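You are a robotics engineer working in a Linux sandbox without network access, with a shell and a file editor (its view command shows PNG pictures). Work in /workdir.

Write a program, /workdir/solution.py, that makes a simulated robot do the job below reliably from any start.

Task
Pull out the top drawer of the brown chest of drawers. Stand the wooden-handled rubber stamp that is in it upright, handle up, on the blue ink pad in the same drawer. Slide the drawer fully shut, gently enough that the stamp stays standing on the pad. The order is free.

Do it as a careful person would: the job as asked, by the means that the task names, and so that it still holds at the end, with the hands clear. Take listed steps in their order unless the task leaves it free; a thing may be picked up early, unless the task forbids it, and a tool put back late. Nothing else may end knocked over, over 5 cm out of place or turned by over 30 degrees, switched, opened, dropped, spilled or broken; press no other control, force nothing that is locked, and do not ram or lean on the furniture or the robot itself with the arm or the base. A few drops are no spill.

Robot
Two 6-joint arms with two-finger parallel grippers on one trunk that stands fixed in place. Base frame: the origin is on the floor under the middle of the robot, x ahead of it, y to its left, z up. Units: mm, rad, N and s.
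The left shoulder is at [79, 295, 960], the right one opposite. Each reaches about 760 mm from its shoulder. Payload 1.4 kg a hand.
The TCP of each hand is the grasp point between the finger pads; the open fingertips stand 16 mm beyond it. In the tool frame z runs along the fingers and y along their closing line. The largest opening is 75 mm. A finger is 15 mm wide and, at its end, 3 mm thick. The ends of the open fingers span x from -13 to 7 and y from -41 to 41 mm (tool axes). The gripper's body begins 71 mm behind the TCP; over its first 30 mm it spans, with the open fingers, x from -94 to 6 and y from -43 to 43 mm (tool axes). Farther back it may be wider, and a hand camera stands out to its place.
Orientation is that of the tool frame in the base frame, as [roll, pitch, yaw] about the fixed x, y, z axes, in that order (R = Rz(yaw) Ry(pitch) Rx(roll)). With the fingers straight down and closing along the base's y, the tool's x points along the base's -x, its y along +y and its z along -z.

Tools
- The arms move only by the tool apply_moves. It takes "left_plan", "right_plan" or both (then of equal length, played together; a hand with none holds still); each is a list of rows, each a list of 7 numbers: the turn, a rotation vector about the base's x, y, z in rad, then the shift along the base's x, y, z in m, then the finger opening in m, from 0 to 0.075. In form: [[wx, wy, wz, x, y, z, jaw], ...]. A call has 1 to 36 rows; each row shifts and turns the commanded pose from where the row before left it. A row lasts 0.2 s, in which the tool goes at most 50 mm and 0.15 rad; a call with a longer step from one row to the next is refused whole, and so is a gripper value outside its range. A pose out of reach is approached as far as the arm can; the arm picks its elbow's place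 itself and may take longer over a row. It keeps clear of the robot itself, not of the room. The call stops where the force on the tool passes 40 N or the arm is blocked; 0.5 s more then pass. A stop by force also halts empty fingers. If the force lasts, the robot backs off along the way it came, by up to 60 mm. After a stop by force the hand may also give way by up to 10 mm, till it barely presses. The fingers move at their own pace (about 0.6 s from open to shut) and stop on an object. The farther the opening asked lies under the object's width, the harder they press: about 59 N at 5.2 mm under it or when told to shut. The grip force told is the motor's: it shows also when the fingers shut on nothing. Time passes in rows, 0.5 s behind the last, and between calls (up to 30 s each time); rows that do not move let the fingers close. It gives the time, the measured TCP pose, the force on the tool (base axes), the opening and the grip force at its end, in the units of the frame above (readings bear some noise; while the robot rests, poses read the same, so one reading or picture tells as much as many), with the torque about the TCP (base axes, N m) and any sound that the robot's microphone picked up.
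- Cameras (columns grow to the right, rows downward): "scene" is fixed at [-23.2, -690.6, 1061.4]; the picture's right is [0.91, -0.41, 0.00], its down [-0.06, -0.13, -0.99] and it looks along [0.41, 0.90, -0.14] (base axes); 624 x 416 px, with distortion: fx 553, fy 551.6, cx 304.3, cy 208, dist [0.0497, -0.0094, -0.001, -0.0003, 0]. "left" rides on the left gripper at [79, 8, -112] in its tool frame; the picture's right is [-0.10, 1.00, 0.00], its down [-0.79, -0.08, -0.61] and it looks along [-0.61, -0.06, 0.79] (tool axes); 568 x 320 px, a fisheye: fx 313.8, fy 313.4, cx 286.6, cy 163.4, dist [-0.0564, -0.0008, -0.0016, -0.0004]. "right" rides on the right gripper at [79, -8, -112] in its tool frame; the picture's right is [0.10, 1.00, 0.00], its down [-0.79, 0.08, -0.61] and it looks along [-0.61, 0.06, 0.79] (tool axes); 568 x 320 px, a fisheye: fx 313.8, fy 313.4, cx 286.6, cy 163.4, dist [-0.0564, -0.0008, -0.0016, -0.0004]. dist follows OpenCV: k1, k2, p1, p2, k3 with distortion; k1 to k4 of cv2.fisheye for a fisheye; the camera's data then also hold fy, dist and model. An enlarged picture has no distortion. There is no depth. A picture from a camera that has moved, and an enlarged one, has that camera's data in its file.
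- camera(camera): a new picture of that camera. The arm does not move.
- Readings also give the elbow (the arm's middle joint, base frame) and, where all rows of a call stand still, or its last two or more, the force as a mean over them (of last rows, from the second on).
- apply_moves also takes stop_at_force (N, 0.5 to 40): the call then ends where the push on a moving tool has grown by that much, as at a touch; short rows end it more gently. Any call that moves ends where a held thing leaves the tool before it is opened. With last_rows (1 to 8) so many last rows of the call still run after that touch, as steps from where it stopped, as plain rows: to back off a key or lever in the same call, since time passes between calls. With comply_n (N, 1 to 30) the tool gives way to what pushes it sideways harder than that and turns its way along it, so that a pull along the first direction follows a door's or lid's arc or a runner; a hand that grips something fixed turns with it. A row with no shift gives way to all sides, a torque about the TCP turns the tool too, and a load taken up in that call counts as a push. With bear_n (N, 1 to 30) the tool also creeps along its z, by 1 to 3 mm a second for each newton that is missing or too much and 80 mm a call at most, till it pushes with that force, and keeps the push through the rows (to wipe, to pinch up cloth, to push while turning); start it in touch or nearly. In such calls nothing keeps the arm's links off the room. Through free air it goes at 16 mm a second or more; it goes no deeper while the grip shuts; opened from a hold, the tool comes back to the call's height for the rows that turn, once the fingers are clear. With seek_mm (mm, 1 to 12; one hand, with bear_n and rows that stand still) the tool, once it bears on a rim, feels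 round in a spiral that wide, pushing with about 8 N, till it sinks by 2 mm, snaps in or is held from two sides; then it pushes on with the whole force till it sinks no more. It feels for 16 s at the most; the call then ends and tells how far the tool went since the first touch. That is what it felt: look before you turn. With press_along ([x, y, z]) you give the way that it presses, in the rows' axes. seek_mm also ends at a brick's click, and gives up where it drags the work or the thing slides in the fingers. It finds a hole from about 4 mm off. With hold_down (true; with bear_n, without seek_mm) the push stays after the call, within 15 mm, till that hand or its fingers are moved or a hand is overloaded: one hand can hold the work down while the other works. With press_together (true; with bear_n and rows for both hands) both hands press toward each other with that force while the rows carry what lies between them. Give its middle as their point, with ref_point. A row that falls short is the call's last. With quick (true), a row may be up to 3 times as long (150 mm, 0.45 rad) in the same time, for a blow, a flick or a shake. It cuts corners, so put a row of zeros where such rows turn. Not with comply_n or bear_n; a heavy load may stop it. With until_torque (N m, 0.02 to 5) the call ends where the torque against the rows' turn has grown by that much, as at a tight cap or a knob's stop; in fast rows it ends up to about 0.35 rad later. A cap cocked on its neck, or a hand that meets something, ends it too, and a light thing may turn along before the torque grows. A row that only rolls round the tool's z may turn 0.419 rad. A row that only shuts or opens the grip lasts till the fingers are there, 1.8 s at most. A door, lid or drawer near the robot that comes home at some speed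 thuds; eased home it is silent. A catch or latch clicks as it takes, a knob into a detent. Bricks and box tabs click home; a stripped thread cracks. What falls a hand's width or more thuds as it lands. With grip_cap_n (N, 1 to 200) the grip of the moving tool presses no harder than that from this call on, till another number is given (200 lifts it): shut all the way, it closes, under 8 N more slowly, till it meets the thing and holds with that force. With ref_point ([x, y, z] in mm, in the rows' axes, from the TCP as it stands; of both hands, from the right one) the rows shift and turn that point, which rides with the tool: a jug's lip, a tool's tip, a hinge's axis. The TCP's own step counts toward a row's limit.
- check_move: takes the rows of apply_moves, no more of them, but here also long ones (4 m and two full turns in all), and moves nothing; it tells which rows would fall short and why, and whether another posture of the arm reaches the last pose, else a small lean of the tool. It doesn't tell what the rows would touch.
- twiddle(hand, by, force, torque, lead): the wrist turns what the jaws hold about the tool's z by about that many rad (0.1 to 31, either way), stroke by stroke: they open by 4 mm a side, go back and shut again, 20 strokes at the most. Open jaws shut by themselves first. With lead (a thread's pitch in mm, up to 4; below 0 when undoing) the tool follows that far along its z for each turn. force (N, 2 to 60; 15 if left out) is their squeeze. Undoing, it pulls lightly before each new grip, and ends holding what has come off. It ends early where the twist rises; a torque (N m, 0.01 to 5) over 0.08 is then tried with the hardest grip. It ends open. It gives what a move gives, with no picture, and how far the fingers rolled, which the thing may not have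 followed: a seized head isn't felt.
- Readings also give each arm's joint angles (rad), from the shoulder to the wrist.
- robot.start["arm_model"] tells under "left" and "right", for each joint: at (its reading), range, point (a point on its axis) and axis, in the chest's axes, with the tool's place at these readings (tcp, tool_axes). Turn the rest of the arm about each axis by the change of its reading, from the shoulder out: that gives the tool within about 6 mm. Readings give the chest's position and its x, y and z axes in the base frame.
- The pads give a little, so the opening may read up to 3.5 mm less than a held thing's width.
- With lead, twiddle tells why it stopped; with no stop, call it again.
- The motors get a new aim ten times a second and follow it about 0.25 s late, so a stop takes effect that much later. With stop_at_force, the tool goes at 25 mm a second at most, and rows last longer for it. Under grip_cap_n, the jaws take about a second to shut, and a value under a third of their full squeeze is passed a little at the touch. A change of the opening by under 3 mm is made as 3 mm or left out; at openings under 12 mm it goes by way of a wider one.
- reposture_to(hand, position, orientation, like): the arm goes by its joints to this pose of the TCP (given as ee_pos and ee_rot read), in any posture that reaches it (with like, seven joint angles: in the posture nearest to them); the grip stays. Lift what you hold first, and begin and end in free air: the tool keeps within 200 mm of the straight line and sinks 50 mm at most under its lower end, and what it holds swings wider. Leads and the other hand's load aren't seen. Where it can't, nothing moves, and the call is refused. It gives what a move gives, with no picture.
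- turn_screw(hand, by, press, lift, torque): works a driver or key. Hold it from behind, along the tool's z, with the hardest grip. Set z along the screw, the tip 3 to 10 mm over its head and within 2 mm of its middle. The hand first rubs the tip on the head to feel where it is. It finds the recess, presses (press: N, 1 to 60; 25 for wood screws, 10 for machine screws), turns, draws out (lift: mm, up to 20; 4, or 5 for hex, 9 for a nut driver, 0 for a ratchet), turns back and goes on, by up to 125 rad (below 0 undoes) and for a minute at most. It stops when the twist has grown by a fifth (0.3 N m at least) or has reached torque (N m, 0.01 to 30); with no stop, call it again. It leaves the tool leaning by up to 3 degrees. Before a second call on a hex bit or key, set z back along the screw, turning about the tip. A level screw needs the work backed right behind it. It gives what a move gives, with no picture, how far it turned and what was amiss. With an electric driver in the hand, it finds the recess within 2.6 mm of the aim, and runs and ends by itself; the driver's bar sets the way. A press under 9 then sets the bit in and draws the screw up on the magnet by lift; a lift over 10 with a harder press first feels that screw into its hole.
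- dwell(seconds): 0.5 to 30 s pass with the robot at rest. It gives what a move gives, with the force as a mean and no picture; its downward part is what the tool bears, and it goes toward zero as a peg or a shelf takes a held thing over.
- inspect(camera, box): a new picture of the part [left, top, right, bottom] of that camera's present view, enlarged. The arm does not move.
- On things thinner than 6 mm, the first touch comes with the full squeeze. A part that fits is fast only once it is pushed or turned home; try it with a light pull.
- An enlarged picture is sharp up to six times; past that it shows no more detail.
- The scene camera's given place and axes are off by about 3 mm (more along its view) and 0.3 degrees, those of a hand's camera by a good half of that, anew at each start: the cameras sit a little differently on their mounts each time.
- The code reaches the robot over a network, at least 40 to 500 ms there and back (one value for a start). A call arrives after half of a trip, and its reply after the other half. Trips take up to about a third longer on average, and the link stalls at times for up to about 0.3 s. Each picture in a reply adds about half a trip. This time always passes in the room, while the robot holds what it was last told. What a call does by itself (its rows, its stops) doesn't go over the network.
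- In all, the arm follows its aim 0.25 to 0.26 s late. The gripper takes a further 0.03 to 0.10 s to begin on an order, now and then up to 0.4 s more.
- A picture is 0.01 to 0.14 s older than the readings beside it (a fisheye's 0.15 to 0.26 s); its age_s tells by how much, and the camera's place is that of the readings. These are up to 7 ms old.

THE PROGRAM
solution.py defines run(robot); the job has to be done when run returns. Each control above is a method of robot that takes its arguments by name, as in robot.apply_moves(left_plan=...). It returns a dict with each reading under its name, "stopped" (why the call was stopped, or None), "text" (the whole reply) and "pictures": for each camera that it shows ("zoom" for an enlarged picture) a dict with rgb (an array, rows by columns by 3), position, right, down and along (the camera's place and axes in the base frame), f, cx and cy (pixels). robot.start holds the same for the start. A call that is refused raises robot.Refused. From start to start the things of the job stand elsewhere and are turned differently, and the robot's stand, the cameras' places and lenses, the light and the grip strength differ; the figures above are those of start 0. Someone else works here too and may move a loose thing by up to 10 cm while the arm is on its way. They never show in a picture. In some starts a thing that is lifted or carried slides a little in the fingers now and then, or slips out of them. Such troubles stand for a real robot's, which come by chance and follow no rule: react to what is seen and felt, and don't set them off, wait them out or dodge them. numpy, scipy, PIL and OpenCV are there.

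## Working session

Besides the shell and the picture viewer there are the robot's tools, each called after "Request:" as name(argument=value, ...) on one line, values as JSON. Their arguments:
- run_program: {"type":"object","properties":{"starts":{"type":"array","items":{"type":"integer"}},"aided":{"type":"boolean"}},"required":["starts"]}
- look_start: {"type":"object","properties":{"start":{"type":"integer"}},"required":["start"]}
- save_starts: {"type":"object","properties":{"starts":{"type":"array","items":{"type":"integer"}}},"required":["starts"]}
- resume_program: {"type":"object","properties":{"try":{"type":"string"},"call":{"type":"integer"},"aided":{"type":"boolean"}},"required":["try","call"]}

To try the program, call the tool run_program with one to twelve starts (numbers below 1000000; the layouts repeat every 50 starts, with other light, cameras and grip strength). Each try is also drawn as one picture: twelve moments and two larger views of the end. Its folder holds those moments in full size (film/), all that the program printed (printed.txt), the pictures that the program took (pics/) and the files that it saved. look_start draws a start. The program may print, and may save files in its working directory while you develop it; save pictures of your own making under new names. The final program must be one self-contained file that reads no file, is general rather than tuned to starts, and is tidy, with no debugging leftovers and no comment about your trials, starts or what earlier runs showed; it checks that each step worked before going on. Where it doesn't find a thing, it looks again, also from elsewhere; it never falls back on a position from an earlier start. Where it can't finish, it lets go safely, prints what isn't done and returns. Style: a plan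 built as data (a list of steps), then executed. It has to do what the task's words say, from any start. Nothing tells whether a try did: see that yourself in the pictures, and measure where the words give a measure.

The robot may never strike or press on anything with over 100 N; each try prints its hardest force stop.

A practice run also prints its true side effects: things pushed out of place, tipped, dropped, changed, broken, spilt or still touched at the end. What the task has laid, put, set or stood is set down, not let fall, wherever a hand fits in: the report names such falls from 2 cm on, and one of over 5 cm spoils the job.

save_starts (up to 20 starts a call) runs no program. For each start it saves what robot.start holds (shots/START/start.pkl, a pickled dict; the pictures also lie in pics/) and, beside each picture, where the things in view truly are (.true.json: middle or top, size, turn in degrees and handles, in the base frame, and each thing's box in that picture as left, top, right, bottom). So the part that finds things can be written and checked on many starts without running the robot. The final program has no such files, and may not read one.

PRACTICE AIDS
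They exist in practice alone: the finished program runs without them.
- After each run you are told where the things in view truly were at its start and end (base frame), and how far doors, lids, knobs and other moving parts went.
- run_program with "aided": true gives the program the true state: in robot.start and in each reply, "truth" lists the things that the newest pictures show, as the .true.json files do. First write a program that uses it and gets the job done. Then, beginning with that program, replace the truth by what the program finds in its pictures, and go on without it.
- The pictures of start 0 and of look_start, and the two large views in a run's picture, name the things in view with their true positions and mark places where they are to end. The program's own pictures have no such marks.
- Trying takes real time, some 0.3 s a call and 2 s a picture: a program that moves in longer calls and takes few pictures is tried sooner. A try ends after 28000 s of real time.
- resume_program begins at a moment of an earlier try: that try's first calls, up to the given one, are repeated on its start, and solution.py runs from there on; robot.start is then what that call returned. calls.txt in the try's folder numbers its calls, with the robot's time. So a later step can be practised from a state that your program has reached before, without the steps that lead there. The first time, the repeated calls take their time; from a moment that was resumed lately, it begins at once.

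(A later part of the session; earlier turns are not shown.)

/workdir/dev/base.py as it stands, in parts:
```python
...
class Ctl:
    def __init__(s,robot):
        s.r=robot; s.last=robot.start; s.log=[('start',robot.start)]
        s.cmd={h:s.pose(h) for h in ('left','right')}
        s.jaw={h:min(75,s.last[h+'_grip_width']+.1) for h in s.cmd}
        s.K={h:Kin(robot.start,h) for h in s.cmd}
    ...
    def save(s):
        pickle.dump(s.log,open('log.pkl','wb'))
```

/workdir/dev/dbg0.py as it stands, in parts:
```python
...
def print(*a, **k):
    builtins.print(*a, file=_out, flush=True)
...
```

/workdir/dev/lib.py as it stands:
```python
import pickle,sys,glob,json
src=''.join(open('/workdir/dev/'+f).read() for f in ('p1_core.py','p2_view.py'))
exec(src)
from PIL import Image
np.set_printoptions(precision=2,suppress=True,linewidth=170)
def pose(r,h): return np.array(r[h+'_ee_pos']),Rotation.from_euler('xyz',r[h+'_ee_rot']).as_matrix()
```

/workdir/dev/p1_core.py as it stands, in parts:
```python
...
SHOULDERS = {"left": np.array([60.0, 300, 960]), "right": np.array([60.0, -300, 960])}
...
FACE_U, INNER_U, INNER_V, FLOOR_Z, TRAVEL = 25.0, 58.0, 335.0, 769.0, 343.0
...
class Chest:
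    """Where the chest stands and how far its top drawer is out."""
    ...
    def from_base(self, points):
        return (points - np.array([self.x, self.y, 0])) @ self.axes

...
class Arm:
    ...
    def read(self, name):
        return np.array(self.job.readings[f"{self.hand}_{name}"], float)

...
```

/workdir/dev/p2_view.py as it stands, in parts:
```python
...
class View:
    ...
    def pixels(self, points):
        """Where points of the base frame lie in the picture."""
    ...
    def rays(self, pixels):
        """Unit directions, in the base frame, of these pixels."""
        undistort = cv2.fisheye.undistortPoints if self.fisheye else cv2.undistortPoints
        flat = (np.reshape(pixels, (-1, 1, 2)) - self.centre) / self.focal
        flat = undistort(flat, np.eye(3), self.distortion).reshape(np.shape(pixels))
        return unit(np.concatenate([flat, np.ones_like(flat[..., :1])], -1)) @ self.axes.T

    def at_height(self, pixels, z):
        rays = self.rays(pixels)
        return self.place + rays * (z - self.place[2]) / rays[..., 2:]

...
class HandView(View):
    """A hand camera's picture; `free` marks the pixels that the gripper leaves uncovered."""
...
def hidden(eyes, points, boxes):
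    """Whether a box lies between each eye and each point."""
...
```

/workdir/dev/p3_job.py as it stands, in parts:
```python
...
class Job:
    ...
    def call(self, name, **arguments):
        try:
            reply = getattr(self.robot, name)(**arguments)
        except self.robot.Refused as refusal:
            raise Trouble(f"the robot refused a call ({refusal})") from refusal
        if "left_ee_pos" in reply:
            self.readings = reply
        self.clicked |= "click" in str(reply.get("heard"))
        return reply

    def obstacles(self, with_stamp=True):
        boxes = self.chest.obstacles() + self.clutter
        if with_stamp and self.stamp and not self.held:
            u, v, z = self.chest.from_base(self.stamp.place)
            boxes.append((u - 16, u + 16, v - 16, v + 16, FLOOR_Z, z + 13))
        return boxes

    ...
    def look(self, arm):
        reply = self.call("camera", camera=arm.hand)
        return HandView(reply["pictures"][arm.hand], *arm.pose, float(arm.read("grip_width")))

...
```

Request:
run_program(starts=[51,53,60,63,15,17,19,20,21,22,23,24], aided=true)

```text
start 51: the program ran to its end; ended at 199 s after 103 calls; force stops 0; side effects: none; picture: runs/016_start51/film.png
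truly, at the start (base frame, mm): top chest drawer middle [805.0, -50.0, 810.0], slid to 0.0 (shut 0.0, open 343.0); heel strap middle [700.0, 230.0, 1015.0], turned to 0.0 degrees (shut 0.0, open 150.0); heel strap middle [700.0, 140.0, 1015.0], turned to 0.0 degrees (shut 0.0, open 150.0); right finished sandal middle [750.0, 229.0, 991.0], turned 0.0 degrees; left finished sandal middle [750.0, 141.0, 991.0], turned 0.0 degrees
truly, at the end (base frame, mm): top chest drawer middle [805.0, -50.0, 810.0], slid to -0.0 (shut 0.0, open 343.0); size stamp middle [916.0, 193.0, 822.0], turned 146.0 degrees; ink pad middle [894.0, 165.0, 777.0], turned 135.0 degrees
truly, parts that move: top chest drawer slides from 0 (shut) to 343 (open) mm: 0 at the start, 0 to 322.1 on the way, -0 at the end; heel strap turns from 0 (shut) to 150 (open) degrees: 0 at the start, 0 to 0 on the way, 0 at the end; heel strap turns from 0 (shut) to 150 (open) degrees: 0 at the start, 0 to 0 on the way, 0 at the end; second chest drawer slides from 0 (shut) to 343 (open) mm: 0 at the start, 0 to 0 on the way, 0 at the end; heel strap turns from 0 (shut) to 150 (open) degrees: 0 at the start, 0 to 0 on the way, 0 at the end; kitchen scale tare button slides from 0 (shut) to 2 (open) mm: -0 at the start, -0 to -0 on the way, -0 at the end

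start 53: the program ran to its end; ended at 165 s after 80 calls; force stops 0; side effects: none; picture: runs/016_start53/film.png
truly, at the start (base frame, mm): top chest drawer middle [755.0, -50.0, 810.0], slid to 0.0 (shut 0.0, open 343.0); heel strap middle [650.0, 230.0, 1015.0], turned to 0.0 degrees (shut 0.0, open 150.0); heel strap middle [650.0, 140.0, 1015.0], turned to 0.0 degrees (shut 0.0, open 150.0); right finished sandal middle [701.0, 229.0, 991.0], turned 0.0 degrees; index card middle [720.0, -130.0, 951.0], turned -90.0 degrees; left finished sandal middle [701.0, 141.0, 991.0], turned 0.0 degrees; marker pen middle [680.0, -320.0, 959.0], turned -80.0 degrees
truly, at the end (base frame, mm): top chest drawer middle [755.0, -50.0, 810.0], slid to -0.0 (shut 0.0, open 343.0); size stamp middle [828.0, 142.0, 822.0], turned -11.0 degrees; ink pad middle [845.0, 179.0, 777.0], turned -11.0 degrees; heel strap middle [650.0, 230.0, 1015.0], turned to 0.0 degrees (shut 0.0, open 150.0)
truly, parts that move: top chest drawer slides from 0 (shut) to 343 (open) mm: 0 at the start, 0 to 315.1 on the way, -0 at the end; heel strap turns from 0 (shut) to 150 (open) degrees: 0 at the start, 0 to 0 on the way, 0 at the end; heel strap turns from 0 (shut) to 150 (open) degrees: 0 at the start, 0 to 0 on the way, 0 at the end; second chest drawer slides from 0 (shut) to 343 (open) mm: 0 at the start, 0 to 0 on the way, 0 at the end; heel strap turns from 0 (shut) to 150 (open) degrees: 0 at the start, 0 to 0 on the way, 0 at the end

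start 60: the program ran to its end; ended at 181 s after 79 calls; force stops 0; side effects: none; picture: runs/016_start60/film.png
truly, at the start (base frame, mm): top chest drawer middle [755.0, -100.0, 810.0], slid to 0.0 (shut 0.0, open 343.0); heel strap middle [650.0, 90.0, 1015.0], turned to 0.0 degrees (shut 0.0, open 150.0); index card middle [720.0, -180.0, 951.0], turned -90.0 degrees; heel strap middle [650.0, 180.0, 1015.0], turned to 0.0 degrees (shut 0.0, open 150.0); marker pen middle [680.0, -370.0, 959.0], turned -80.0 degrees; left finished sandal middle [701.0, 91.0, 991.0], turned 0.0 degrees; right finished sandal middle [701.0, 179.0, 991.0], turned 0.0 degrees
truly, at the end (base frame, mm): top chest drawer middle [755.0, -100.0, 810.0], slid to -0.0 (shut 0.0, open 343.0); size stamp middle [712.0, -48.0, 822.0], turned -175.0 degrees; ink pad middle [707.0, -70.0, 777.0], turned -174.0 degrees; heel strap middle [650.0, 180.0, 1015.0], turned to 0.0 degrees (shut 0.0, open 150.0)
truly, parts that move: top chest drawer slides from 0 (shut) to 343 (open) mm: 0 at the start, 0 to 324.9 on the way, -0 at the end; heel strap turns from 0 (shut) to 150 (open) degrees: 0 at the start, 0 to 0 on the way, 0 at the end; heel strap turns from 0 (shut) to 150 (open) degrees: 0 at the start, 0 to 0 on the way, 0 at the end; second chest drawer slides from 0 (shut) to 343 (open) mm: 0 at the start, 0 to 0 on the way, 0 at the end; heel strap turns from 0 (shut) to 150 (open) degrees: 0 at the start, 0 to 0 on the way, 0 at the end

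start 63: the program ran to its end; ended at 177 s after 88 calls; force stops 0; side effects: none; picture: runs/016_start63/film.png
truly, at the start (base frame, mm): top chest drawer middle [705.0, -100.0, 810.0], slid to 0.0 (shut 0.0, open 343.0); heel strap middle [600.0, 180.0, 1015.0], turned to 0.0 degrees (shut 0.0, open 150.0); heel strap middle [600.0, 90.0, 1015.0], turned to 0.0 degrees (shut 0.0, open 150.0); index card middle [670.0, -180.0, 951.0], turned -90.0 degrees; right finished sandal middle [651.0, 179.0, 991.0], turned 0.0 degrees; left finished sandal middle [651.0, 91.0, 991.0], turned 0.0 degrees; marker pen middle [630.0, -370.0, 959.0], turned -80.0 degrees
truly, at the end (base frame, mm): top chest drawer middle [705.0, -100.0, 810.0], slid to -0.0 (shut 0.0, open 343.0); size stamp middle [837.0, 82.0, 822.0], turned -105.0 degrees; ink pad middle [792.0, 89.0, 777.0], turned 74.0 degrees; heel strap middle [600.0, 180.0, 1015.0], turned to 0.0 degrees (shut 0.0, open 150.0); marker pen middle [630.0, -370.0, 959.0], turned -80.0 degrees; heel strap middle [600.0, 90.0, 1015.0], turned to 0.0 degrees (shut 0.0, open 150.0)
truly, parts that move: top chest drawer slides from 0 (shut) to 343 (open) mm: 0 at the start, 0 to 322.7 on the way, -0 at the end; heel strap turns from 0 (shut) to 150 (open) degrees: 0 at the start, 0 to 0 on the way, 0 at the end; heel strap turns from 0 (shut) to 150 (open) degrees: 0 at the start, 0 to 0 on the way, 0 at the end; second chest drawer slides from 0 (shut) to 343 (open) mm: 0 at the start, 0 to 0 on the way, 0 at the end

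start 15: the program ran to its end; ended at 200 s after 87 calls; force stops 0; side effects: none; picture: runs/016_start15/film.png
truly, at the start (base frame, mm): top chest drawer middle [805.0, -50.0, 810.0], slid to 0.0 (shut 0.0, open 343.0); heel strap middle [700.0, 230.0, 1015.0], turned to 0.0 degrees (shut 0.0, open 150.0); heel strap middle [700.0, 140.0, 1015.0], turned to 0.0 degrees (shut 0.0, open 150.0); right finished sandal middle [751.0, 229.0, 991.0], turned 0.0 degrees; left finished sandal middle [751.0, 141.0, 991.0], turned 0.0 degrees
truly, at the end (base frame, mm): top chest drawer middle [805.0, -50.0, 810.0], slid to -0.0 (shut 0.0, open 343.0); size stamp middle [805.0, 174.0, 822.0], turned -64.0 degrees; ink pad middle [833.0, 177.0, 777.0], turned -64.0 degrees
truly, parts that move: top chest drawer slides from 0 (shut) to 343 (open) mm: 0 at the start, 0 to 319.5 on the way, -0 at the end; heel strap turns from 0 (shut) to 150 (open) degrees: 0 at the start, 0 to 0 on the way, 0 at the end; heel strap turns from 0 (shut) to 150 (open) degrees: 0 at the start, 0 to 0 on the way, 0 at the end; second chest drawer slides from 0 (shut) to 343 (open) mm: 0 at the start, 0 to 0 on the way, 0 at the end; heel strap turns from 0 (shut) to 150 (open) degrees: 0 at the start, 0 to 0 on the way, 0 at the end

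start 17: the program ran to its end; ended at 166 s after 63 calls; force stops 0; side effects: none; picture: runs/016_start17/film.png
truly, at the start (base frame, mm): top chest drawer middle [805.0, 100.0, 810.0], slid to 0.0 (shut 0.0, open 343.0); heel strap middle [700.0, 290.0, 1015.0], turned to 0.0 degrees (shut 0.0, open 150.0); heel strap middle [700.0, 380.0, 1015.0], turned to 0.0 degrees (shut 0.0, open 150.0)
truly, at the end (base frame, mm): top chest drawer middle [805.0, 100.0, 810.0], slid to -0.0 (shut 0.0, open 343.0); size stamp middle [973.0, 65.0, 808.0], turned 106.0 degrees; ink pad middle [907.0, 255.0, 777.0], turned -154.0 degrees
truly, parts that move: top chest drawer slides from 0 (shut) to 343 (open) mm: 0 at the start, 0 to 317.1 on the way, -0 at the end; heel strap turns from 0 (shut) to 150 (open) degrees: 0 at the start, 0 to 0 on the way, 0 at the end; heel strap turns from 0 (shut) to 150 (open) degrees: 0 at the start, 0 to 0 on the way, 0 at the end; kitchen scale tare button slides from 0 (shut) to 2 (open) mm: -0 at the start, -0 to -0 on the way, -0 at the end; second chest drawer slides from 0 (shut) to 343 (open) mm: 0 at the start, 0 to 0 on the way, 0 at the end; heel strap turns from 0 (shut) to 150 (open) degrees: 0 at the start, 0 to 0 on the way, 0 at the end

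start 19: the program ran to its end; ended at 191 s after 85 calls; force stops 0; side effects: none; picture: runs/016_start19/film.png
truly, at the start (base frame, mm): top chest drawer middle [755.0, -100.0, 810.0], slid to 0.0 (shut 0.0, open 343.0); heel strap middle [650.0, 180.0, 1015.0], turned to 0.0 degrees (shut 0.0, open 150.0); heel strap middle [650.0, 90.0, 1015.0], turned to 0.0 degrees (shut 0.0, open 150.0); index card middle [720.0, -180.0, 951.0], turned -90.0 degrees; right finished sandal middle [700.0, 179.0, 991.0], turned 0.0 degrees; left finished sandal middle [700.0, 91.0, 991.0], turned 0.0 degrees
truly, at the end (base frame, mm): top chest drawer middle [755.0, -100.0, 810.0], slid to -0.0 (shut 0.0, open 343.0); size stamp middle [867.0, 100.0, 822.0], turned -51.0 degrees; ink pad middle [839.0, 79.0, 777.0], turned 129.0 degrees; heel strap middle [650.0, 180.0, 1015.0], turned to 0.0 degrees (shut 0.0, open 150.0)
truly, parts that move: top chest drawer slides from 0 (shut) to 343 (open) mm: 0 at the start, 0 to 322.5 on the way, -0 at the end; heel strap turns from 0 (shut) to 150 (open) degrees: 0 at the start, 0 to 0 on the way, 0 at the end; heel strap turns from 0 (shut) to 150 (open) degrees: 0 at the start, 0 to 0 on the way, 0 at the end; second chest drawer slides from 0 (shut) to 343 (open) mm: 0 at the start, 0 to 0 on the way, 0 at the end; heel strap turns from 0 (shut) to 150 (open) degrees: 0 at the start, 0 to 0 on the way, 0 at the end; kitchen scale tare button slides from 0 (shut) to 2 (open) mm: -0 at the start, -0 to -0 on the way, -0 at the end

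start 20: the program ran to its end; ended at 190 s after 89 calls; force stops 0; side effects: none; picture: runs/016_start20/film.png
truly, at the start (base frame, mm): top chest drawer middle [755.0, 0.0, 810.0], slid to 0.0 (shut 0.0, open 343.0); heel strap middle [650.0, 190.0, 1015.0], turned to 0.0 degrees (shut 0.0, open 150.0); heel strap middle [650.0, 280.0, 1015.0], turned to 0.0 degrees (shut 0.0, open 150.0); index card middle [720.0, -80.0, 951.0], turned -90.0 degrees; marker pen middle [680.0, -270.0, 959.0], turned -80.0 degrees; left finished sandal middle [700.0, 191.0, 991.0], turned 0.0 degrees; right finished sandal middle [700.0, 279.0, 991.0], turned 0.0 degrees
truly, at the end (base frame, mm): top chest drawer middle [755.0, 0.0, 810.0], slid to -0.0 (shut 0.0, open 343.0); size stamp middle [817.0, 46.0, 822.0], turned -111.0 degrees; ink pad middle [855.0, 38.0, 777.0], turned -110.0 degrees; heel strap middle [650.0, 280.0, 1015.0], turned to 0.0 degrees (shut 0.0, open 150.0); heel strap middle [650.0, 190.0, 1015.0], turned to 0.0 degrees (shut 0.0, open 150.0)
truly, parts that move: top chest drawer slides from 0 (shut) to 343 (open) mm: 0 at the start, 0 to 323.5 on the way, -0 at the end; heel strap turns from 0 (shut) to 150 (open) degrees: 0 at the start, 0 to 0 on the way, 0 at the end; heel strap turns from 0 (shut) to 150 (open) degrees: 0 at the start, 0 to 0 on the way, 0 at the end; kitchen scale tare button slides from 0 (shut) to 2 (open) mm: -0 at the start, -0 to -0 on the way, -0 at the end; second chest drawer slides from 0 (shut) to 343 (open) mm: 0 at the start, 0 to 0 on the way, 0 at the end; heel strap turns from 0 (shut) to 150 (open) degrees: 0 at the start, 0 to 0 on the way, 0 at the end

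start 21: the program ran to its end; ended at 205 s after 85 calls; force stops 0; side effects: none; picture: runs/016_start21/film.png
truly, at the start (base frame, mm): top chest drawer middle [755.0, -50.0, 810.0], slid to 0.0 (shut 0.0, open 343.0); heel strap middle [650.0, 230.0, 1015.0], turned to 0.0 degrees (shut 0.0, open 150.0); heel strap middle [650.0, 140.0, 1015.0], turned to 0.0 degrees (shut 0.0, open 150.0); right finished sandal middle [701.0, 229.0, 991.0], turned 0.0 degrees; left finished sandal middle [701.0, 141.0, 991.0], turned 0.0 degrees
truly, at the end (base frame, mm): top chest drawer middle [755.0, -50.0, 810.0], slid to -0.0 (shut 0.0, open 343.0); size stamp middle [784.0, 108.0, 822.0], turned 178.0 degrees; ink pad middle [782.0, 145.0, 777.0], turned -1.0 degrees; heel strap middle [650.0, 230.0, 1015.0], turned to 0.0 degrees (shut 0.0, open 150.0)
truly, parts that move: top chest drawer slides from 0 (shut) to 343 (open) mm: 0 at the start, 0 to 320.5 on the way, -0 at the end; heel strap turns from 0 (shut) to 150 (open) degrees: 0 at the start, 0 to 0 on the way, 0 at the end; heel strap turns from 0 (shut) to 150 (open) degrees: 0 at the start, 0 to 0 on the way, 0 at the end; second chest drawer slides from 0 (shut) to 343 (open) mm: 0 at the start, 0 to 0 on the way, 0 at the end; heel strap turns from 0 (shut) to 150 (open) degrees: 0 at the start, 0 to 0 on the way, 0 at the end

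start 22: the program ran to its end; ended at 202 s after 84 calls; force stops 0; side effects: none; picture: runs/016_start22/film.png
truly, at the start (base frame, mm): top chest drawer middle [705.0, -100.0, 810.0], slid to 0.0 (shut 0.0, open 343.0); heel strap middle [600.0, 180.0, 1015.0], turned to 0.0 degrees (shut 0.0, open 150.0); heel strap middle [600.0, 90.0, 1015.0], turned to 0.0 degrees (shut 0.0, open 150.0); right finished sandal middle [651.0, 179.0, 991.0], turned 0.0 degrees; left finished sandal middle [651.0, 91.0, 991.0], turned 0.0 degrees; index card middle [670.0, -180.0, 951.0], turned -90.0 degrees; marker pen middle [630.0, -370.0, 959.0], turned -80.0 degrees
truly, at the end (base frame, mm): top chest drawer middle [705.0, -100.0, 810.0], slid to -0.0 (shut 0.0, open 343.0); size stamp middle [791.0, 71.0, 822.0], turned 178.0 degrees; ink pad middle [787.0, 23.0, 777.0], turned 179.0 degrees; heel strap middle [600.0, 180.0, 1015.0], turned to 0.0 degrees (shut 0.0, open 150.0); marker pen middle [630.0, -370.0, 959.0], turned -80.0 degrees; heel strap middle [600.0, 90.0, 1015.0], turned to 0.0 degrees (shut 0.0, open 150.0)
truly, parts that move: top chest drawer slides from 0 (shut) to 343 (open) mm: 0 at the start, 0 to 319.2 on the way, -0 at the end; heel strap turns from 0 (shut) to 150 (open) degrees: 0 at the start, 0 to 0 on the way, 0 at the end; heel strap turns from 0 (shut) to 150 (open) degrees: 0 at the start, 0 to 0 on the way, 0 at the end; second chest drawer slides from 0 (shut) to 343 (open) mm: 0 at the start, 0 to 0 on the way, 0 at the end

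start 23: the program ran to its end; ended at 195 s after 82 calls; force stops 0; side effects: none; picture: runs/016_start23/film.png
truly, at the start (base frame, mm): top chest drawer middle [805.0, -100.0, 810.0], slid to 0.0 (shut 0.0, open 343.0); heel strap middle [700.0, 180.0, 1015.0], turned to 0.0 degrees (shut 0.0, open 150.0); heel strap middle [700.0, 90.0, 1015.0], turned to 0.0 degrees (shut 0.0, open 150.0); right finished sandal middle [751.0, 179.0, 991.0], turned 0.0 degrees; left finished sandal middle [751.0, 91.0, 991.0], turned 0.0 degrees
truly, at the end (base frame, mm): top chest drawer middle [805.0, -100.0, 810.0], slid to -0.0 (shut 0.0, open 343.0); size stamp middle [890.0, 91.0, 822.0], turned 170.0 degrees; ink pad middle [902.0, 133.0, 777.0], turned -24.0 degrees
truly, parts that move: top chest drawer slides from 0 (shut) to 343 (open) mm: 0 at the start, 0 to 319.1 on the way, -0 at the end; heel strap turns from 0 (shut) to 150 (open) degrees: 0 at the start, 0 to 0 on the way, 0 at the end; heel strap turns from 0 (shut) to 150 (open) degrees: 0 at the start, 0 to 0 on the way, 0 at the end; second chest drawer slides from 0 (shut) to 343 (open) mm: 0 at the start, 0 to 0 on the way, 0 at the end; heel strap turns from 0 (shut) to 150 (open) degrees: 0 at the start, 0 to 0 on the way, 0 at the end

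start 24: the program ran to its end; ended at 179 s after 81 calls; force stops 0; side effects: none; picture: runs/016_start24/film.png
truly, at the start (base frame, mm): top chest drawer middle [705.0, -100.0, 810.0], slid to 0.0 (shut 0.0, open 343.0); heel strap middle [600.0, 180.0, 1015.0], turned to 0.0 degrees (shut 0.0, open 150.0); heel strap middle [600.0, 90.0, 1015.0], turned to 0.0 degrees (shut 0.0, open 150.0); right finished sandal middle [651.0, 179.0, 991.0], turned 0.0 degrees; left finished sandal middle [651.0, 91.0, 991.0], turned 0.0 degrees; index card middle [670.0, -180.0, 951.0], turned -90.0 degrees; marker pen middle [630.0, -370.0, 959.0], turned -80.0 degrees
truly, at the end (base frame, mm): top chest drawer middle [705.0, -100.0, 810.0], slid to -0.0 (shut 0.0, open 343.0); heel strap middle [600.0, 180.0, 1015.0], turned to 0.0 degrees (shut 0.0, open 150.0); marker pen middle [630.0, -370.0, 959.0], turned -80.0 degrees; heel strap middle [600.0, 90.0, 1015.0], turned to 0.0 degrees (shut 0.0, open 150.0)
truly, parts that move: top chest drawer slides from 0 (shut) to 343 (open) mm: 0 at the start, 0 to 325.9 on the way, -0 at the end; heel strap turns from 0 (shut) to 150 (open) degrees: 0 at the start, 0 to 0 on the way, 0 at the end; heel strap turns from 0 (shut) to 150 (open) degrees: 0 at the start, 0 to 0 on the way, 0 at the end; second chest drawer slides from 0 (shut) to 343 (open) mm: 0 at the start, 0 to 0 on the way, 0 at the end; kitchen scale tare button slides from 0 (shut) to 2 (open) mm: -0 at the start, -0 to -0 on the way, -0 at the end
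```

```bash
cd /workdir/runs && for d in 016_*; do echo "== $d"; grep -E "^LAYOUT|^move|^TROUBLE|^RESULT|Error|TILT|thud|stopped" $d/out.txt | cut -c1-230 | sed 's/np.float64//g; s/\(\.[0-9]\)[0-9]*/\1/g'; done; sed -n '/^move/,/^RESULT/p' 016_start53/out.txt | cut -c1-220
```

```text
== 016_start15
LAYOUT Chest(x=(635.0), y=(-50.0), yaw=(-0.0), out=(322.9)) [-175.   23.  835.] 143.0 [-154.4  211.2  782.5] -64.0 [((-214.0), (-138.0), (-176.0), 
move left pad merit 17 room 30 z [ 0.  -0.3 -0.9] [ 0.1  0.3 -0.9] [-154.4  211.2  848.5] 0
move left pad merit 22 room 30 z [ 0.  -0.3 -0.9] [ 0.1  0.3 -0.9] [-154.4  211.2  848.5] 0
RESULT [-9.1 10.4 66.5] 0.0
== 016_start17
LAYOUT Chest(x=(635.0), y=(100.0), yaw=(-0.0), out=(325.2)) [ 21. -35. 835.] 106.0 [-60.8 187.4 782.5] -154.0 [((-91.0), (-15.0), (-288.0), (-212.0), 
TROUBLE no hand can take the stamp to the pad
RESULT [ 24.  235.7  52.5] 80.0
== 016_start19
LAYOUT Chest(x=(585.0), y=(-100.0), yaw=(-0.0), out=(325.1)) [-129.  -66.  835.] -175.0 [-42.  201.7 782.5] 129.0 [((-169.0), (-93.0), (-288.0), (-212
move left pad merit -3 room 21 z [-0.1 -0.9 -0.5] [ 0.8  0.4 -0.5] [-42.  201.7 848.5] 0
move left pad merit 4 room 25 z [-0.1 -0.9 -0.5] [ 0.8  0.4 -0.5] [-42.  201.7 848.5] 0
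RESULT [-0.7  1.8 66.5] 0.0
== 016_start20
LAYOUT Chest(x=(585.0), y=(0.0), yaw=(-0.0), out=(326.6)) [-169. -115.  835.] 154.0 [-87.8  50.3 782.5] -110.0 [((-218.0), (-142.0), (-340.0), np.fl
move left pad merit 15 room 23 z [ 0.1 -0.5 -0.9] [ 0.5  0.2 -0.9] [-87.8  50.3 848.5] 0
move left pad merit 15 room 23 z [ 0.1 -0.5 -0.9] [ 0.5  0.2 -0.9] [-87.8  50.3 848.5] 0
RESULT [ 5.5 -2.4 66.5] -1.0
== 016_start21
LAYOUT Chest(x=(585.0), y=(-50.0), yaw=(-0.0), out=(326.2)) [-159.  -54.  835.] 132.0 [-126.6  160.   782.5] -1.0 [((-215.0), (-139.0), (-232.0), np
move left pad merit 18 room 29 z [-0.1 -0.5 -0.9] [ 0.3 -0.4 -0.9] [-126.6  160.   848.5] 0
move left pad merit 22 room 29 z [-0.1 -0.5 -0.9] [ 0.3 -0.4 -0.9] [-126.6  160.   848.5] 0
RESULT [ 3.6 -0.9 66.5] -1.0
== 016_start22
LAYOUT Chest(x=(535.0), y=(-100.0), yaw=(-0.0), out=(325.7)) [-215.   69.  835.] 0.0 [-67.4 159.  782.5] 179.0 [((-214.0), (-138.0), (-179.0), (-103.0
move left pad merit 0 room 14 z [-0.1 -0.1 -1. ] [ 0.1  0.1 -1. ] [-67.4 159.  848.5] 0
move left pad merit 6 room 14 z [-0.1 -0.1 -1. ] [ 0.1  0.1 -1. ] [-67.4 159.  848.5] 0
RESULT [ -3.2 -12.1  66.5] -1.0
== 016_start23
LAYOUT Chest(x=(635.0), y=(-100.0), yaw=(-0.0), out=(325.2)) [-101.  -86.  835.] -151.0 [-73.5 194.6 782.5] -22.0 [((-214.0), (-138.0), (-197.0), np
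move right pad merit 5 room 17 z [ 0.1  0.6 -0.8] [ 0.6  0.3 -0.8] [-73.5 194.6 848.5] 0
move right pad merit 7 room 23 z [ 0.1  0.6 -0.8] [ 0.5  0.4 -0.8] [-73.5 194.6 848.5] 10
RESULT [ 6.1 -7.2 66.5] 14.0
== 016_start24
LAYOUT Chest(x=(535.0), y=(-100.0), yaw=(-0.0), out=(330.7)) [-221.  -23.  835.] 68.0 [-59.5  29.8 782.5] -12.0 [((-220.0), (-144.0), (-321.0), np.
move right pad merit 8 room 15 z [-0.2 -0.1 -1. ] [ 0.1 -0.1 -1. ] [-59.5  29.8 848.5] 0
move right pad merit 10 room 15 z [-0.2 -0.1 -1. ] [ 0.1 -0.1 -1. ] [-59.5  29.8 848.5] 0
TILT {'name': 'size stamp', 'centre': [463.0, -85.0, 823.0], 'size': [62.0, 30.0, 78.0], 'yaw': 169.0, 'tilt': 4, 'foot_top_z': [783.0, 863.0]}
RESULT [ -9.2 -17.1  66.5] 0.9
== 016_start51
LAYOUT Chest(x=(635.0), y=(-50.0), yaw=(-0.0), out=(323.2)) [-233.  137.  835.] -162.0 [-41.  241.9 782.5] 136.0 [((-216.0), (-140.0), (-128.0), np
move left floor merit -2 room 3 z [ 0.2  0.  -1. ] [ 0.1 -0.1 -1. ] [-128.3  100.   835. ] 0
move left floor merit -2 room 1 z [ 0.2  0.  -1. ] [ 0.1 -0.1 -1. ] [-128.3  100.   835. ] 0
LAYOUT Chest(x=(635.0), y=(-50.0), yaw=(-0.0), out=(323.2)) [-130.  101.  835.] 136.0 [-41.  241.9 782.5] 136.0 [((-216.0), (-140.0), (-128.0), np.
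move left pad merit 1 room 14 z [ 0.2  0.2 -0.9] [ 0.2  0.3 -0.9] [-41.  241.9 848.5] 10
move left pad merit 5 room 15 z [ 0.2  0.2 -0.9] [ 0.2  0.3 -0.9] [-41.  241.9 848.5] 10
RESULT [ 3.5 -0.1 66.5] 11.0
== 016_start53
LAYOUT Chest(x=(585.0), y=(-50.0), yaw=(-0.0), out=(321.2)) [-64.  99. 835.] 52.0 [-64.9 194.7 782.5] -11.0 [((-209.0), (-133.0), (-130.0), np.float
move left pad merit 5 room 16 z [ 0.5  0.3 -0.8] [ 0.6 -0.3 -0.8] [-64.9 194.7 848.5] 0
move left pad merit 8 room 17 z [ 0.5  0.3 -0.8] [ 0.6 -0.3 -0.8] [-64.9 194.7 848.5] 0
RESULT [-9.8 -2.6 66.5] 0.0
== 016_start60
LAYOUT Chest(x=(585.0), y=(-100.0), yaw=(-0.0), out=(328.1)) [-64. -91. 835.] -105.0 [-206.8   65.8  782.5] -174.0 [((-179.0), (-103.0), (-288.0), 
move right pad merit 7 room 10 z [-0.  0. -1.] [ 0.  0. -1.] [-206.8   65.8  848.5] 0
move right pad merit 15 room 18 z [-0. -0. -1.] [ 0.  0. -1.] [-206.8   65.8  848.5] 0
RESULT [-7.3 14.6 66.5] -1.0
== 016_start63
LAYOUT Chest(x=(535.0), y=(-100.0), yaw=(-0.0), out=(328.4)) [-117.  -39.  835.] 158.0 [-35.2 180.7 782.5] 75.0 [((-93.0), (-17.0), (-288.0), np.fl
move left pad merit 0 room 16 z [-0.  -0.8 -0.6] [ 0.8  0.1 -0.6] [-35.2 180.7 848.5] 0
move left pad merit 1 room 16 z [-0.  -0.8 -0.7] [ 0.8  0.1 -0.6] [-35.2 180.7 848.5] 0
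RESULT [ 5.7 -9.2 66.5] 0.9
move left pad merit 5 room 16 z [ 0.5  0.3 -0.8] [ 0.6 -0.3 -0.8] [-64.9 194.7 848.5] 0
  37 t=80 l trace/travel/take_stamp n=7 at [488.   28.7 876.6] off [-1.1 -0.3  1.4] [-0.2  0.  -0.1] F [ 4.3 -3.7  1.6] w 66.0  
  38 camera look/take_stamp/run/<module> [('top ches', 315.1), ('size sta', [521.0, 49.0, 808.0]), ('ink pad', [527.0, 180.0, 777.0])]
  39 t=82 l trace/glide/take_stamp n=9 at [518.5  49.2 833.1] off [-0.6  1.4  0. ] [ 0.1  0.2 -0. ] F [-2.9  2.2  1.2] w 66.0  
  40 camera look/take_stamp/run/<module> [('top ches', 315.1), ('size sta', [521.0, 49.0, 808.0]), ('ink pad', [527.0, 180.0, 777.0])]
  41 t=84 l grip/take_stamp/run n=2 at [518.3  49.1 832.8] off [-0.8  1.3 -0.3] [0.2 0.2 0.1] F [-3.6  3.4  0.1] w 27.6  
  42 t=86 l trace/glide/take_stamp n=7 at [517.4  49.7 856.3] off [-0.9  0.6 -6.5] [ 0.4  1.1 -0. ] F [ 0.3 -1.1 -2.9] w 27.6  
  43 camera look/take_stamp/run/<module> [('top ches', 315.1), ('size sta', [515.0, 52.0, 832.0]), ('ink pad', [527.0, 180.0, 777.0])]
HELD {'name': 'size stamp', 'centre': [515.0, 52.0, 832.0], 'size': [62.0, 30.0, 78.0], 'yaw': 52.0, 'tilt': 6, 'foot_top_z': [791.0, 873.0]}
move left pad merit 8 room 17 z [ 0.5  0.3 -0.8] [ 0.6 -0.3 -0.8] [-64.9 194.7 848.5] 0
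  44 t=90 l trace/put_stamp/run n=16 at [514.6 147.5 857.6] off [-3.6  1.6 -5.5] [0.5 1.  0.2] F [ 0.9 -0.5 -2. ] w 27.6  
  45 t=91 l settle/put_stamp/run n=2 at [517.9 146.  861.8] off [-0.3  0.1 -1.3] [ 0.2  0.4 -0. ] F [-1.3  1.1 -3. ] w 27.6  
  46 camera look/put_stamp/run/<module> [('top ches', 315.1), ('size sta', [510.0, 150.0, 836.0]), ('ink pad', [527.0, 180.0, 777.0])]
HELD {'name': 'size stamp', 'centre': [510.0, 150.0, 836.0], 'size': [62.0, 30.0, 78.0], 'yaw': -11.0, 'tilt': 10, 'foot_top_z': [794.0, 879.0]}
  47 t=92 l trace/glide/put_stamp n=3 at [517.9 146.9 855. ] off [-0.3  1.   0.4] [0.2 0.4 0. ] F [-0.1 -0.6  2.2] w 27.6  
  48 camera look/put_stamp/run/<module> [('top ches', 315.1), ('size sta', [510.0, 151.0, 831.0]), ('ink pad', [527.0, 180.0, 777.0])]
  49 t=94 l trace/glide/put_stamp n=6 at [521.6 143.5 848.9] off [ 3.4 -2.4  8.3] [-0.3 -0.9 -0.3] F [ 0.3 -0.3  4. ] w 27.6  
  50 camera look/put_stamp/run/<module> [('top ches', 315.1), ('size sta', [515.0, 149.0, 825.0]), ('ink pad', [530.0, 179.0, 777.0])]
  51 t=95 l relax/put_stamp/run n=2 at [522.2 144.1 849.8] off [ 4.  -1.8  9.2] [-0.3 -1.  -0.2] F [ 0.8 -0.4  0.1] w 27.6  
  52 t=96 l grip/put_stamp/run n=2 at [522.2 144.2 849.6] off [-0.   0.1 -0.2] [ 0.  -0.1  0.2] F [-1.9  1.  -0.9] w 65.6  
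  53 t=98 l trace/glide/put_stamp n=7 at [492.6 162.1 889.2] off [ 0.8 -0.  -2.6] [ 0.2 -0.  -0. ] F [ 4.  -1.6 -0.3] w 65.6  
  54 camera look/put_stamp/run/<module> [('top ches', 315.1), ('size sta', [513.0, 143.0, 822.0]), ('ink pad', [530.0, 179.0, 777.0])]
RESULT [-9.8 -2.6 66.5] 0.0
```

```bash
cd /workdir/dev && cat > data.py <<'E'
from lib import *
def load(pattern):
    out=[]
    for f in sorted(glob.glob(f'/workdir/runs/{pattern}/log.pkl')):
        L=pickle.load(open(f,'rb'))
        for i,e in enumerate(L):
            tag,r=e[:2]
            if 'left_ee_pos' in r: m=r
            for h,p in r.get('pictures',{}).items():
                if h in SHOULDERS and len(e)>2 and e[2]['chest'] and tag.startswith('look') and 'drawer' not in tag:
                    tr={t['name']:t for t in r.get('truth',[])}
                    out.append(dict(id=f.split('/')[-2].replace('start','')+f':{i+1}',view=HandView(p,*pose(m,h),m[h+'_grip_width']),chest=Chest(*e[2]['chest']),truth=tr,jaw=m[h+'_grip_width'],hand=h,tag=tag,e=e[2]))
    return out
def sheet(ims,nc,name='m',labels=None,flip=True,scale=1):
    h,w=ims[0].shape[:2]; h,w=int(h*scale),int(w*scale); W=np.zeros((h*((len(ims)+nc-1)//nc),w*nc,3),np.uint8)
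    for j,im in enumerate(ims):
        if im.ndim==2: im=np.dstack([im]*3)
        im=cv2.resize(np.ascontiguousarray(im[::-1,::-1] if flip else im),(w,h),interpolation=cv2.INTER_AREA if scale<1 else cv2.INTER_LINEAR)
        if labels: cv2.putText(im,labels[j],(3,12),0,0.42,(255,0,0),1)
        W[(j//nc)*h:(j//nc+1)*h,(j%nc)*w:(j%nc+1)*w]=im
    Image.fromarray(W).save(f'/workdir/pics/{name}.png')
E
cat > t16.py <<'E'
from data import *
D=load('016_*')
print(len(D))
sel=[]
for s in ('51','15','17','21','24','60'):
    d=[x for x in D if x['id'].startswith('016_'+s+':')]
    sv=[x for x in d if 'survey' in x['tag']]
    sel+=sv[:2]+[x for x in sv if 'closely' in x['tag']][:2]
sheet([d['view'].rgb for d in sel],4,labels=[d['id'] for d in sel],scale=.8)
E
python t16.py
```

```text
133
```

View /workdir/pics/m.png

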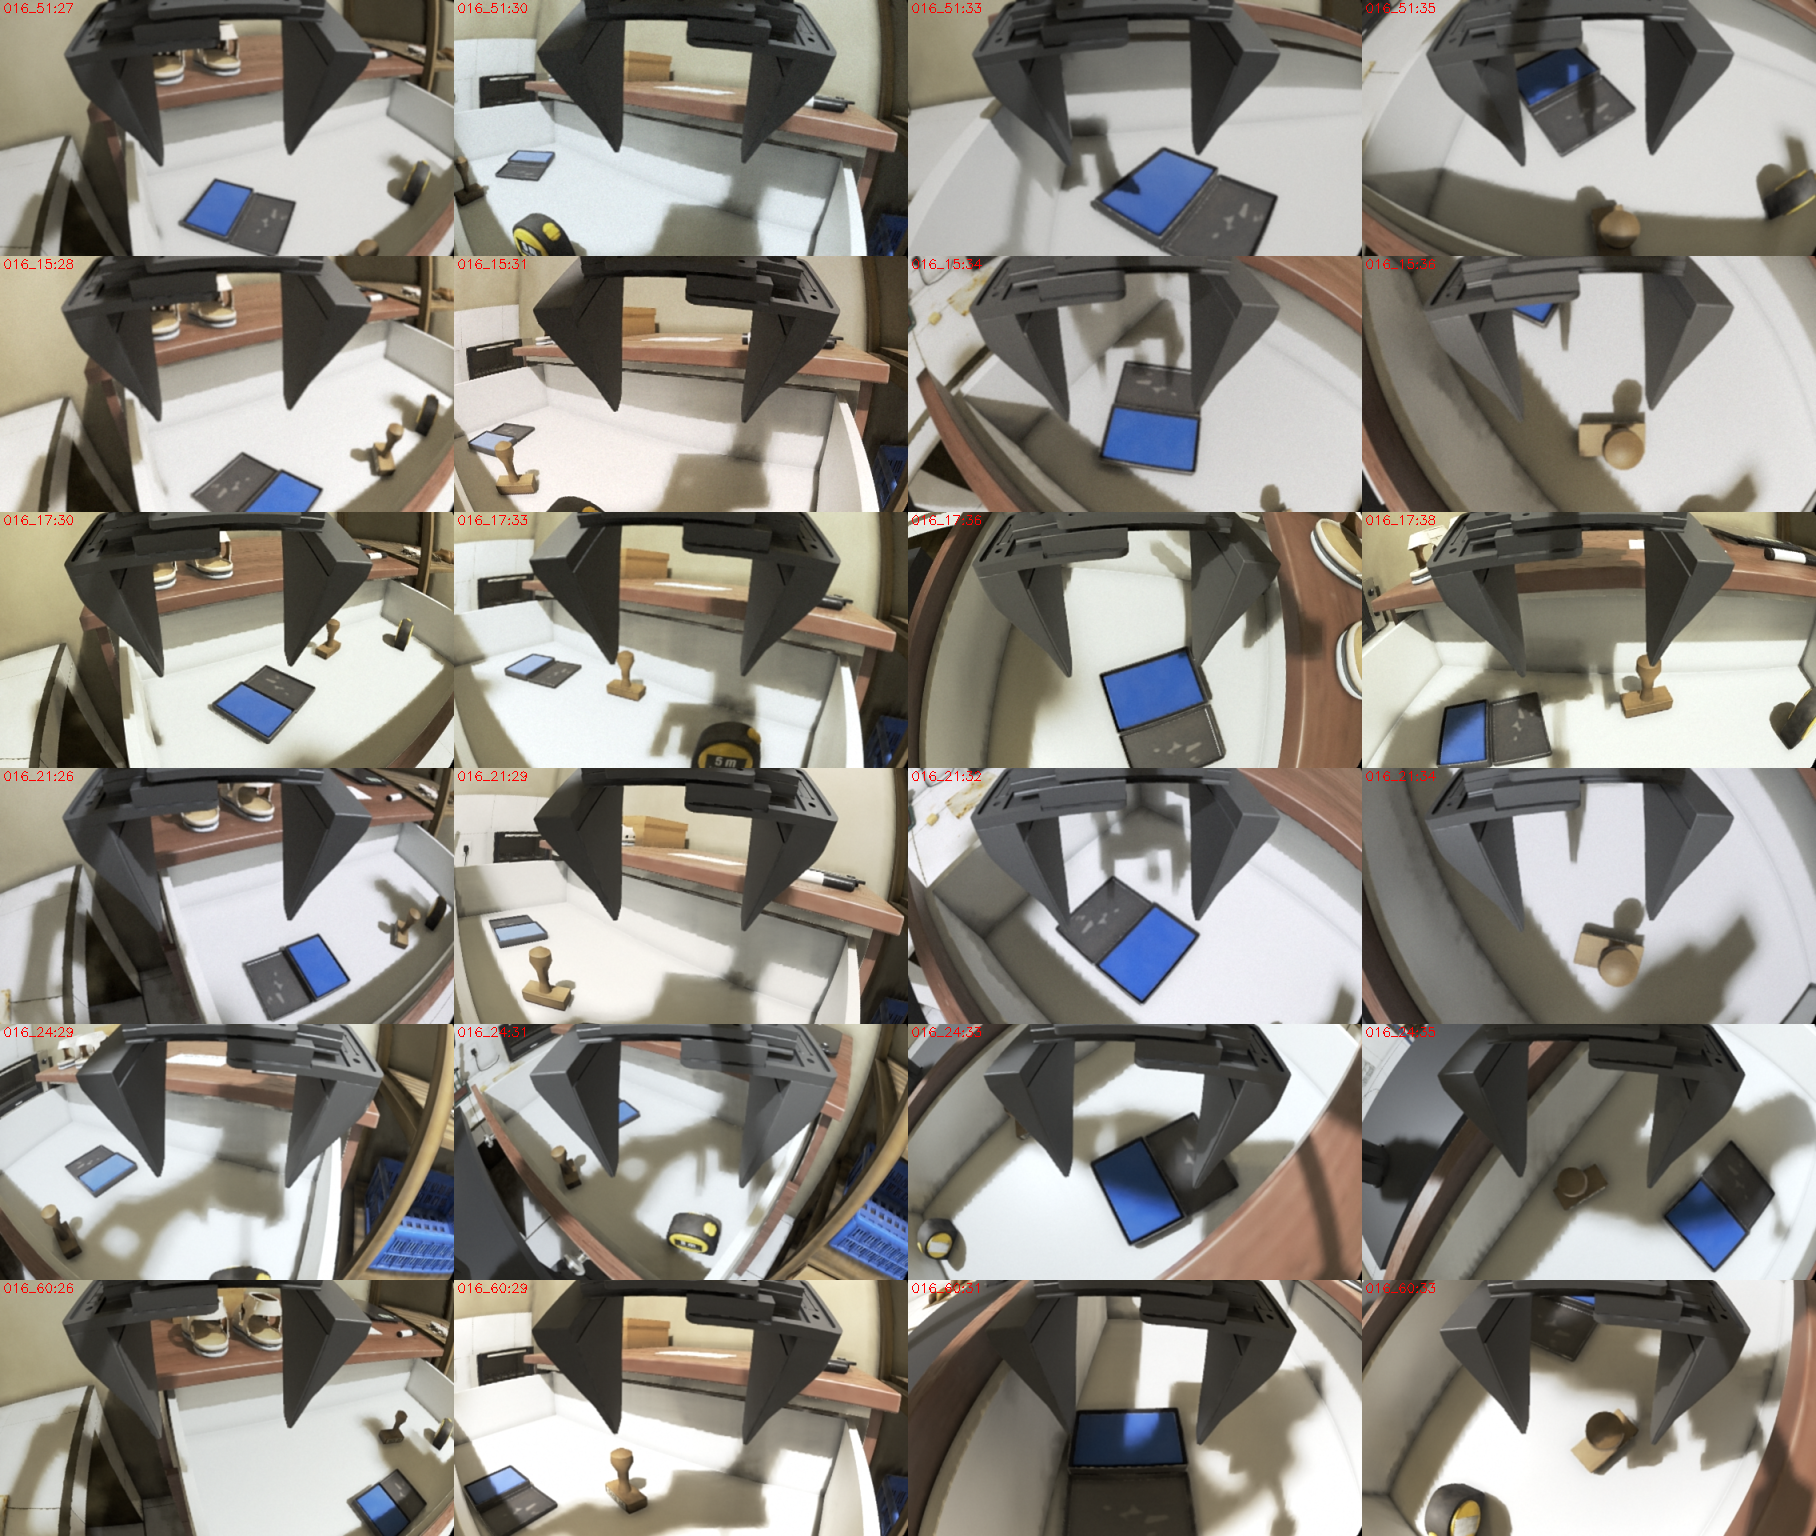

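```bash
cd /workdir/dev && cat > t17.py <<'E'
from data import *
D=load('01[46]_*')
pickle.dump([{k:v for k,v in d.items() if k not in('view','chest')} for d in D[:1]],open('/dev/null','wb'))
def interior(d):
    v,c=d['view'],d['chest']
    H,W=v.rgb.shape[:2]
    px=np.stack(np.meshgrid(np.arange(2,W,4.),np.arange(2,H,4.)),-1)
    p=c.from_base(v.at_height(px,FLOOR_Z+20)); rays=v.rays(px)
    ok=(rays[...,2]<0)&(abs(p[...,1])<335)&(p[...,0]+c.out>58)&(p[...,0]+c.out<400)
    ok&=~hidden(c.from_base(v.place)[None],p.reshape(-1,3),c.obstacles()).reshape(ok.shape)
    return cv2.resize(cv2.erode(ok.astype('u1'),np.ones((5,5))),(W,H))>0
sel=[]
for s in sorted({d['id'].split(':')[0] for d in D}):
    d=[x for x in D if x['id'].startswith(s+':') and 'size stamp' in x['truth'] and x['jaw']>60]
    sel.append(d[-3] if len(d)>2 else d[-1])
ims=[]
for d in sel[:20]:
    v=d['view']; rgb=cv2.GaussianBlur(v.rgb,(0,0),1).astype(float); l=np.log(rgb+8)
    m=interior(d)&v.free
    b=np.array(d['truth']['size stamp']['box']); box=np.zeros_like(m); box[max(b[1],0):b[3],max(b[0],0):b[2]]=1
    im=np.full((260,440,3),255,np.uint8)
    for k,(y,lo,hi) in enumerate(((l[...,0]-l[...,2],-.3,1.3),(l[...,0]-l[...,1],-.15,.65))):
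        for g in np.arange(0,hi,.2): cv2.line(im,(k*220,int(260-260*(g-lo)/(hi-lo))),(k*220+220,int(260-260*(g-lo)/(hi-lo))),(200,200,200) if g else (0,0,0))
        for mm,col in ((m&~box,(0,0,255)),(box&v.free,(255,0,0))):
            X=((l[...,1][mm]-2.6)/3.1*219).clip(0,219).astype(int)+k*220; Y=(260-260*(y[mm]-lo)/(hi-lo)).clip(0,259).astype(int)
            im[Y,X]=col
    cx,cy=(b[:2]+b[2:])//2; crop=np.pad(v.rgb,((200,200),(200,200),(0,0)))[cy+130:cy+270,cx+130:cx+270]
    im[:70,150:220]=cv2.resize(crop[::-1,::-1],(70,70))
    ims.append(im)
sheet(ims,4,labels=[d['id'] for d in sel],flip=False)
E
python t17.py
```

```text
Traceback (most recent call last):
  File "/workdir/dev/t17.py", line 20, in <module>
    b=np.array(d['truth']['size stamp']['box']); box=np.zeros_like(m); box[max(b[1],0):b[3],max(b[0],0):b[2]]=1
               ~~~~~~~~~~~~~~~~~~~~~~~~^^^^^^^
KeyError: 'box'
```

```bash
cd /workdir/dev && python - <<'E'
from data import *
D=load('016_start15')
print(D[3]['truth']['size stamp'])
import os; print(os.listdir('/workdir/runs/016_start15/pics')[:8])
E
python - <<'E'
s=open('/workdir/dev/t17.py').read()
s=s.replace("b=np.array(d['truth']['size stamp']['box']);","t=np.array(d['truth']['size stamp']['centre']); P=v.pixels(t+np.array(list(product((-35,35),(-35,35),(-40,40))))); b=np.r_[P.min(0)-6,P.max(0)+6].astype(int);")
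open('/workdir/dev/t17.py','w').write(s)
E
python t17.py
```

```text
{'name': 'size stamp', 'centre': [460.0, -27.0, 808.0], 'size': [62.0, 30.0, 78.0], 'yaw': 143.0, 'tilt': 0, 'foot_top_z': [769.0, 847.0]}
['054_left.png', '060_left.json', '070_left.json', '070_left.png', '063_left.json', '000_scene.png', '042_right.png', '000_left.json']
```

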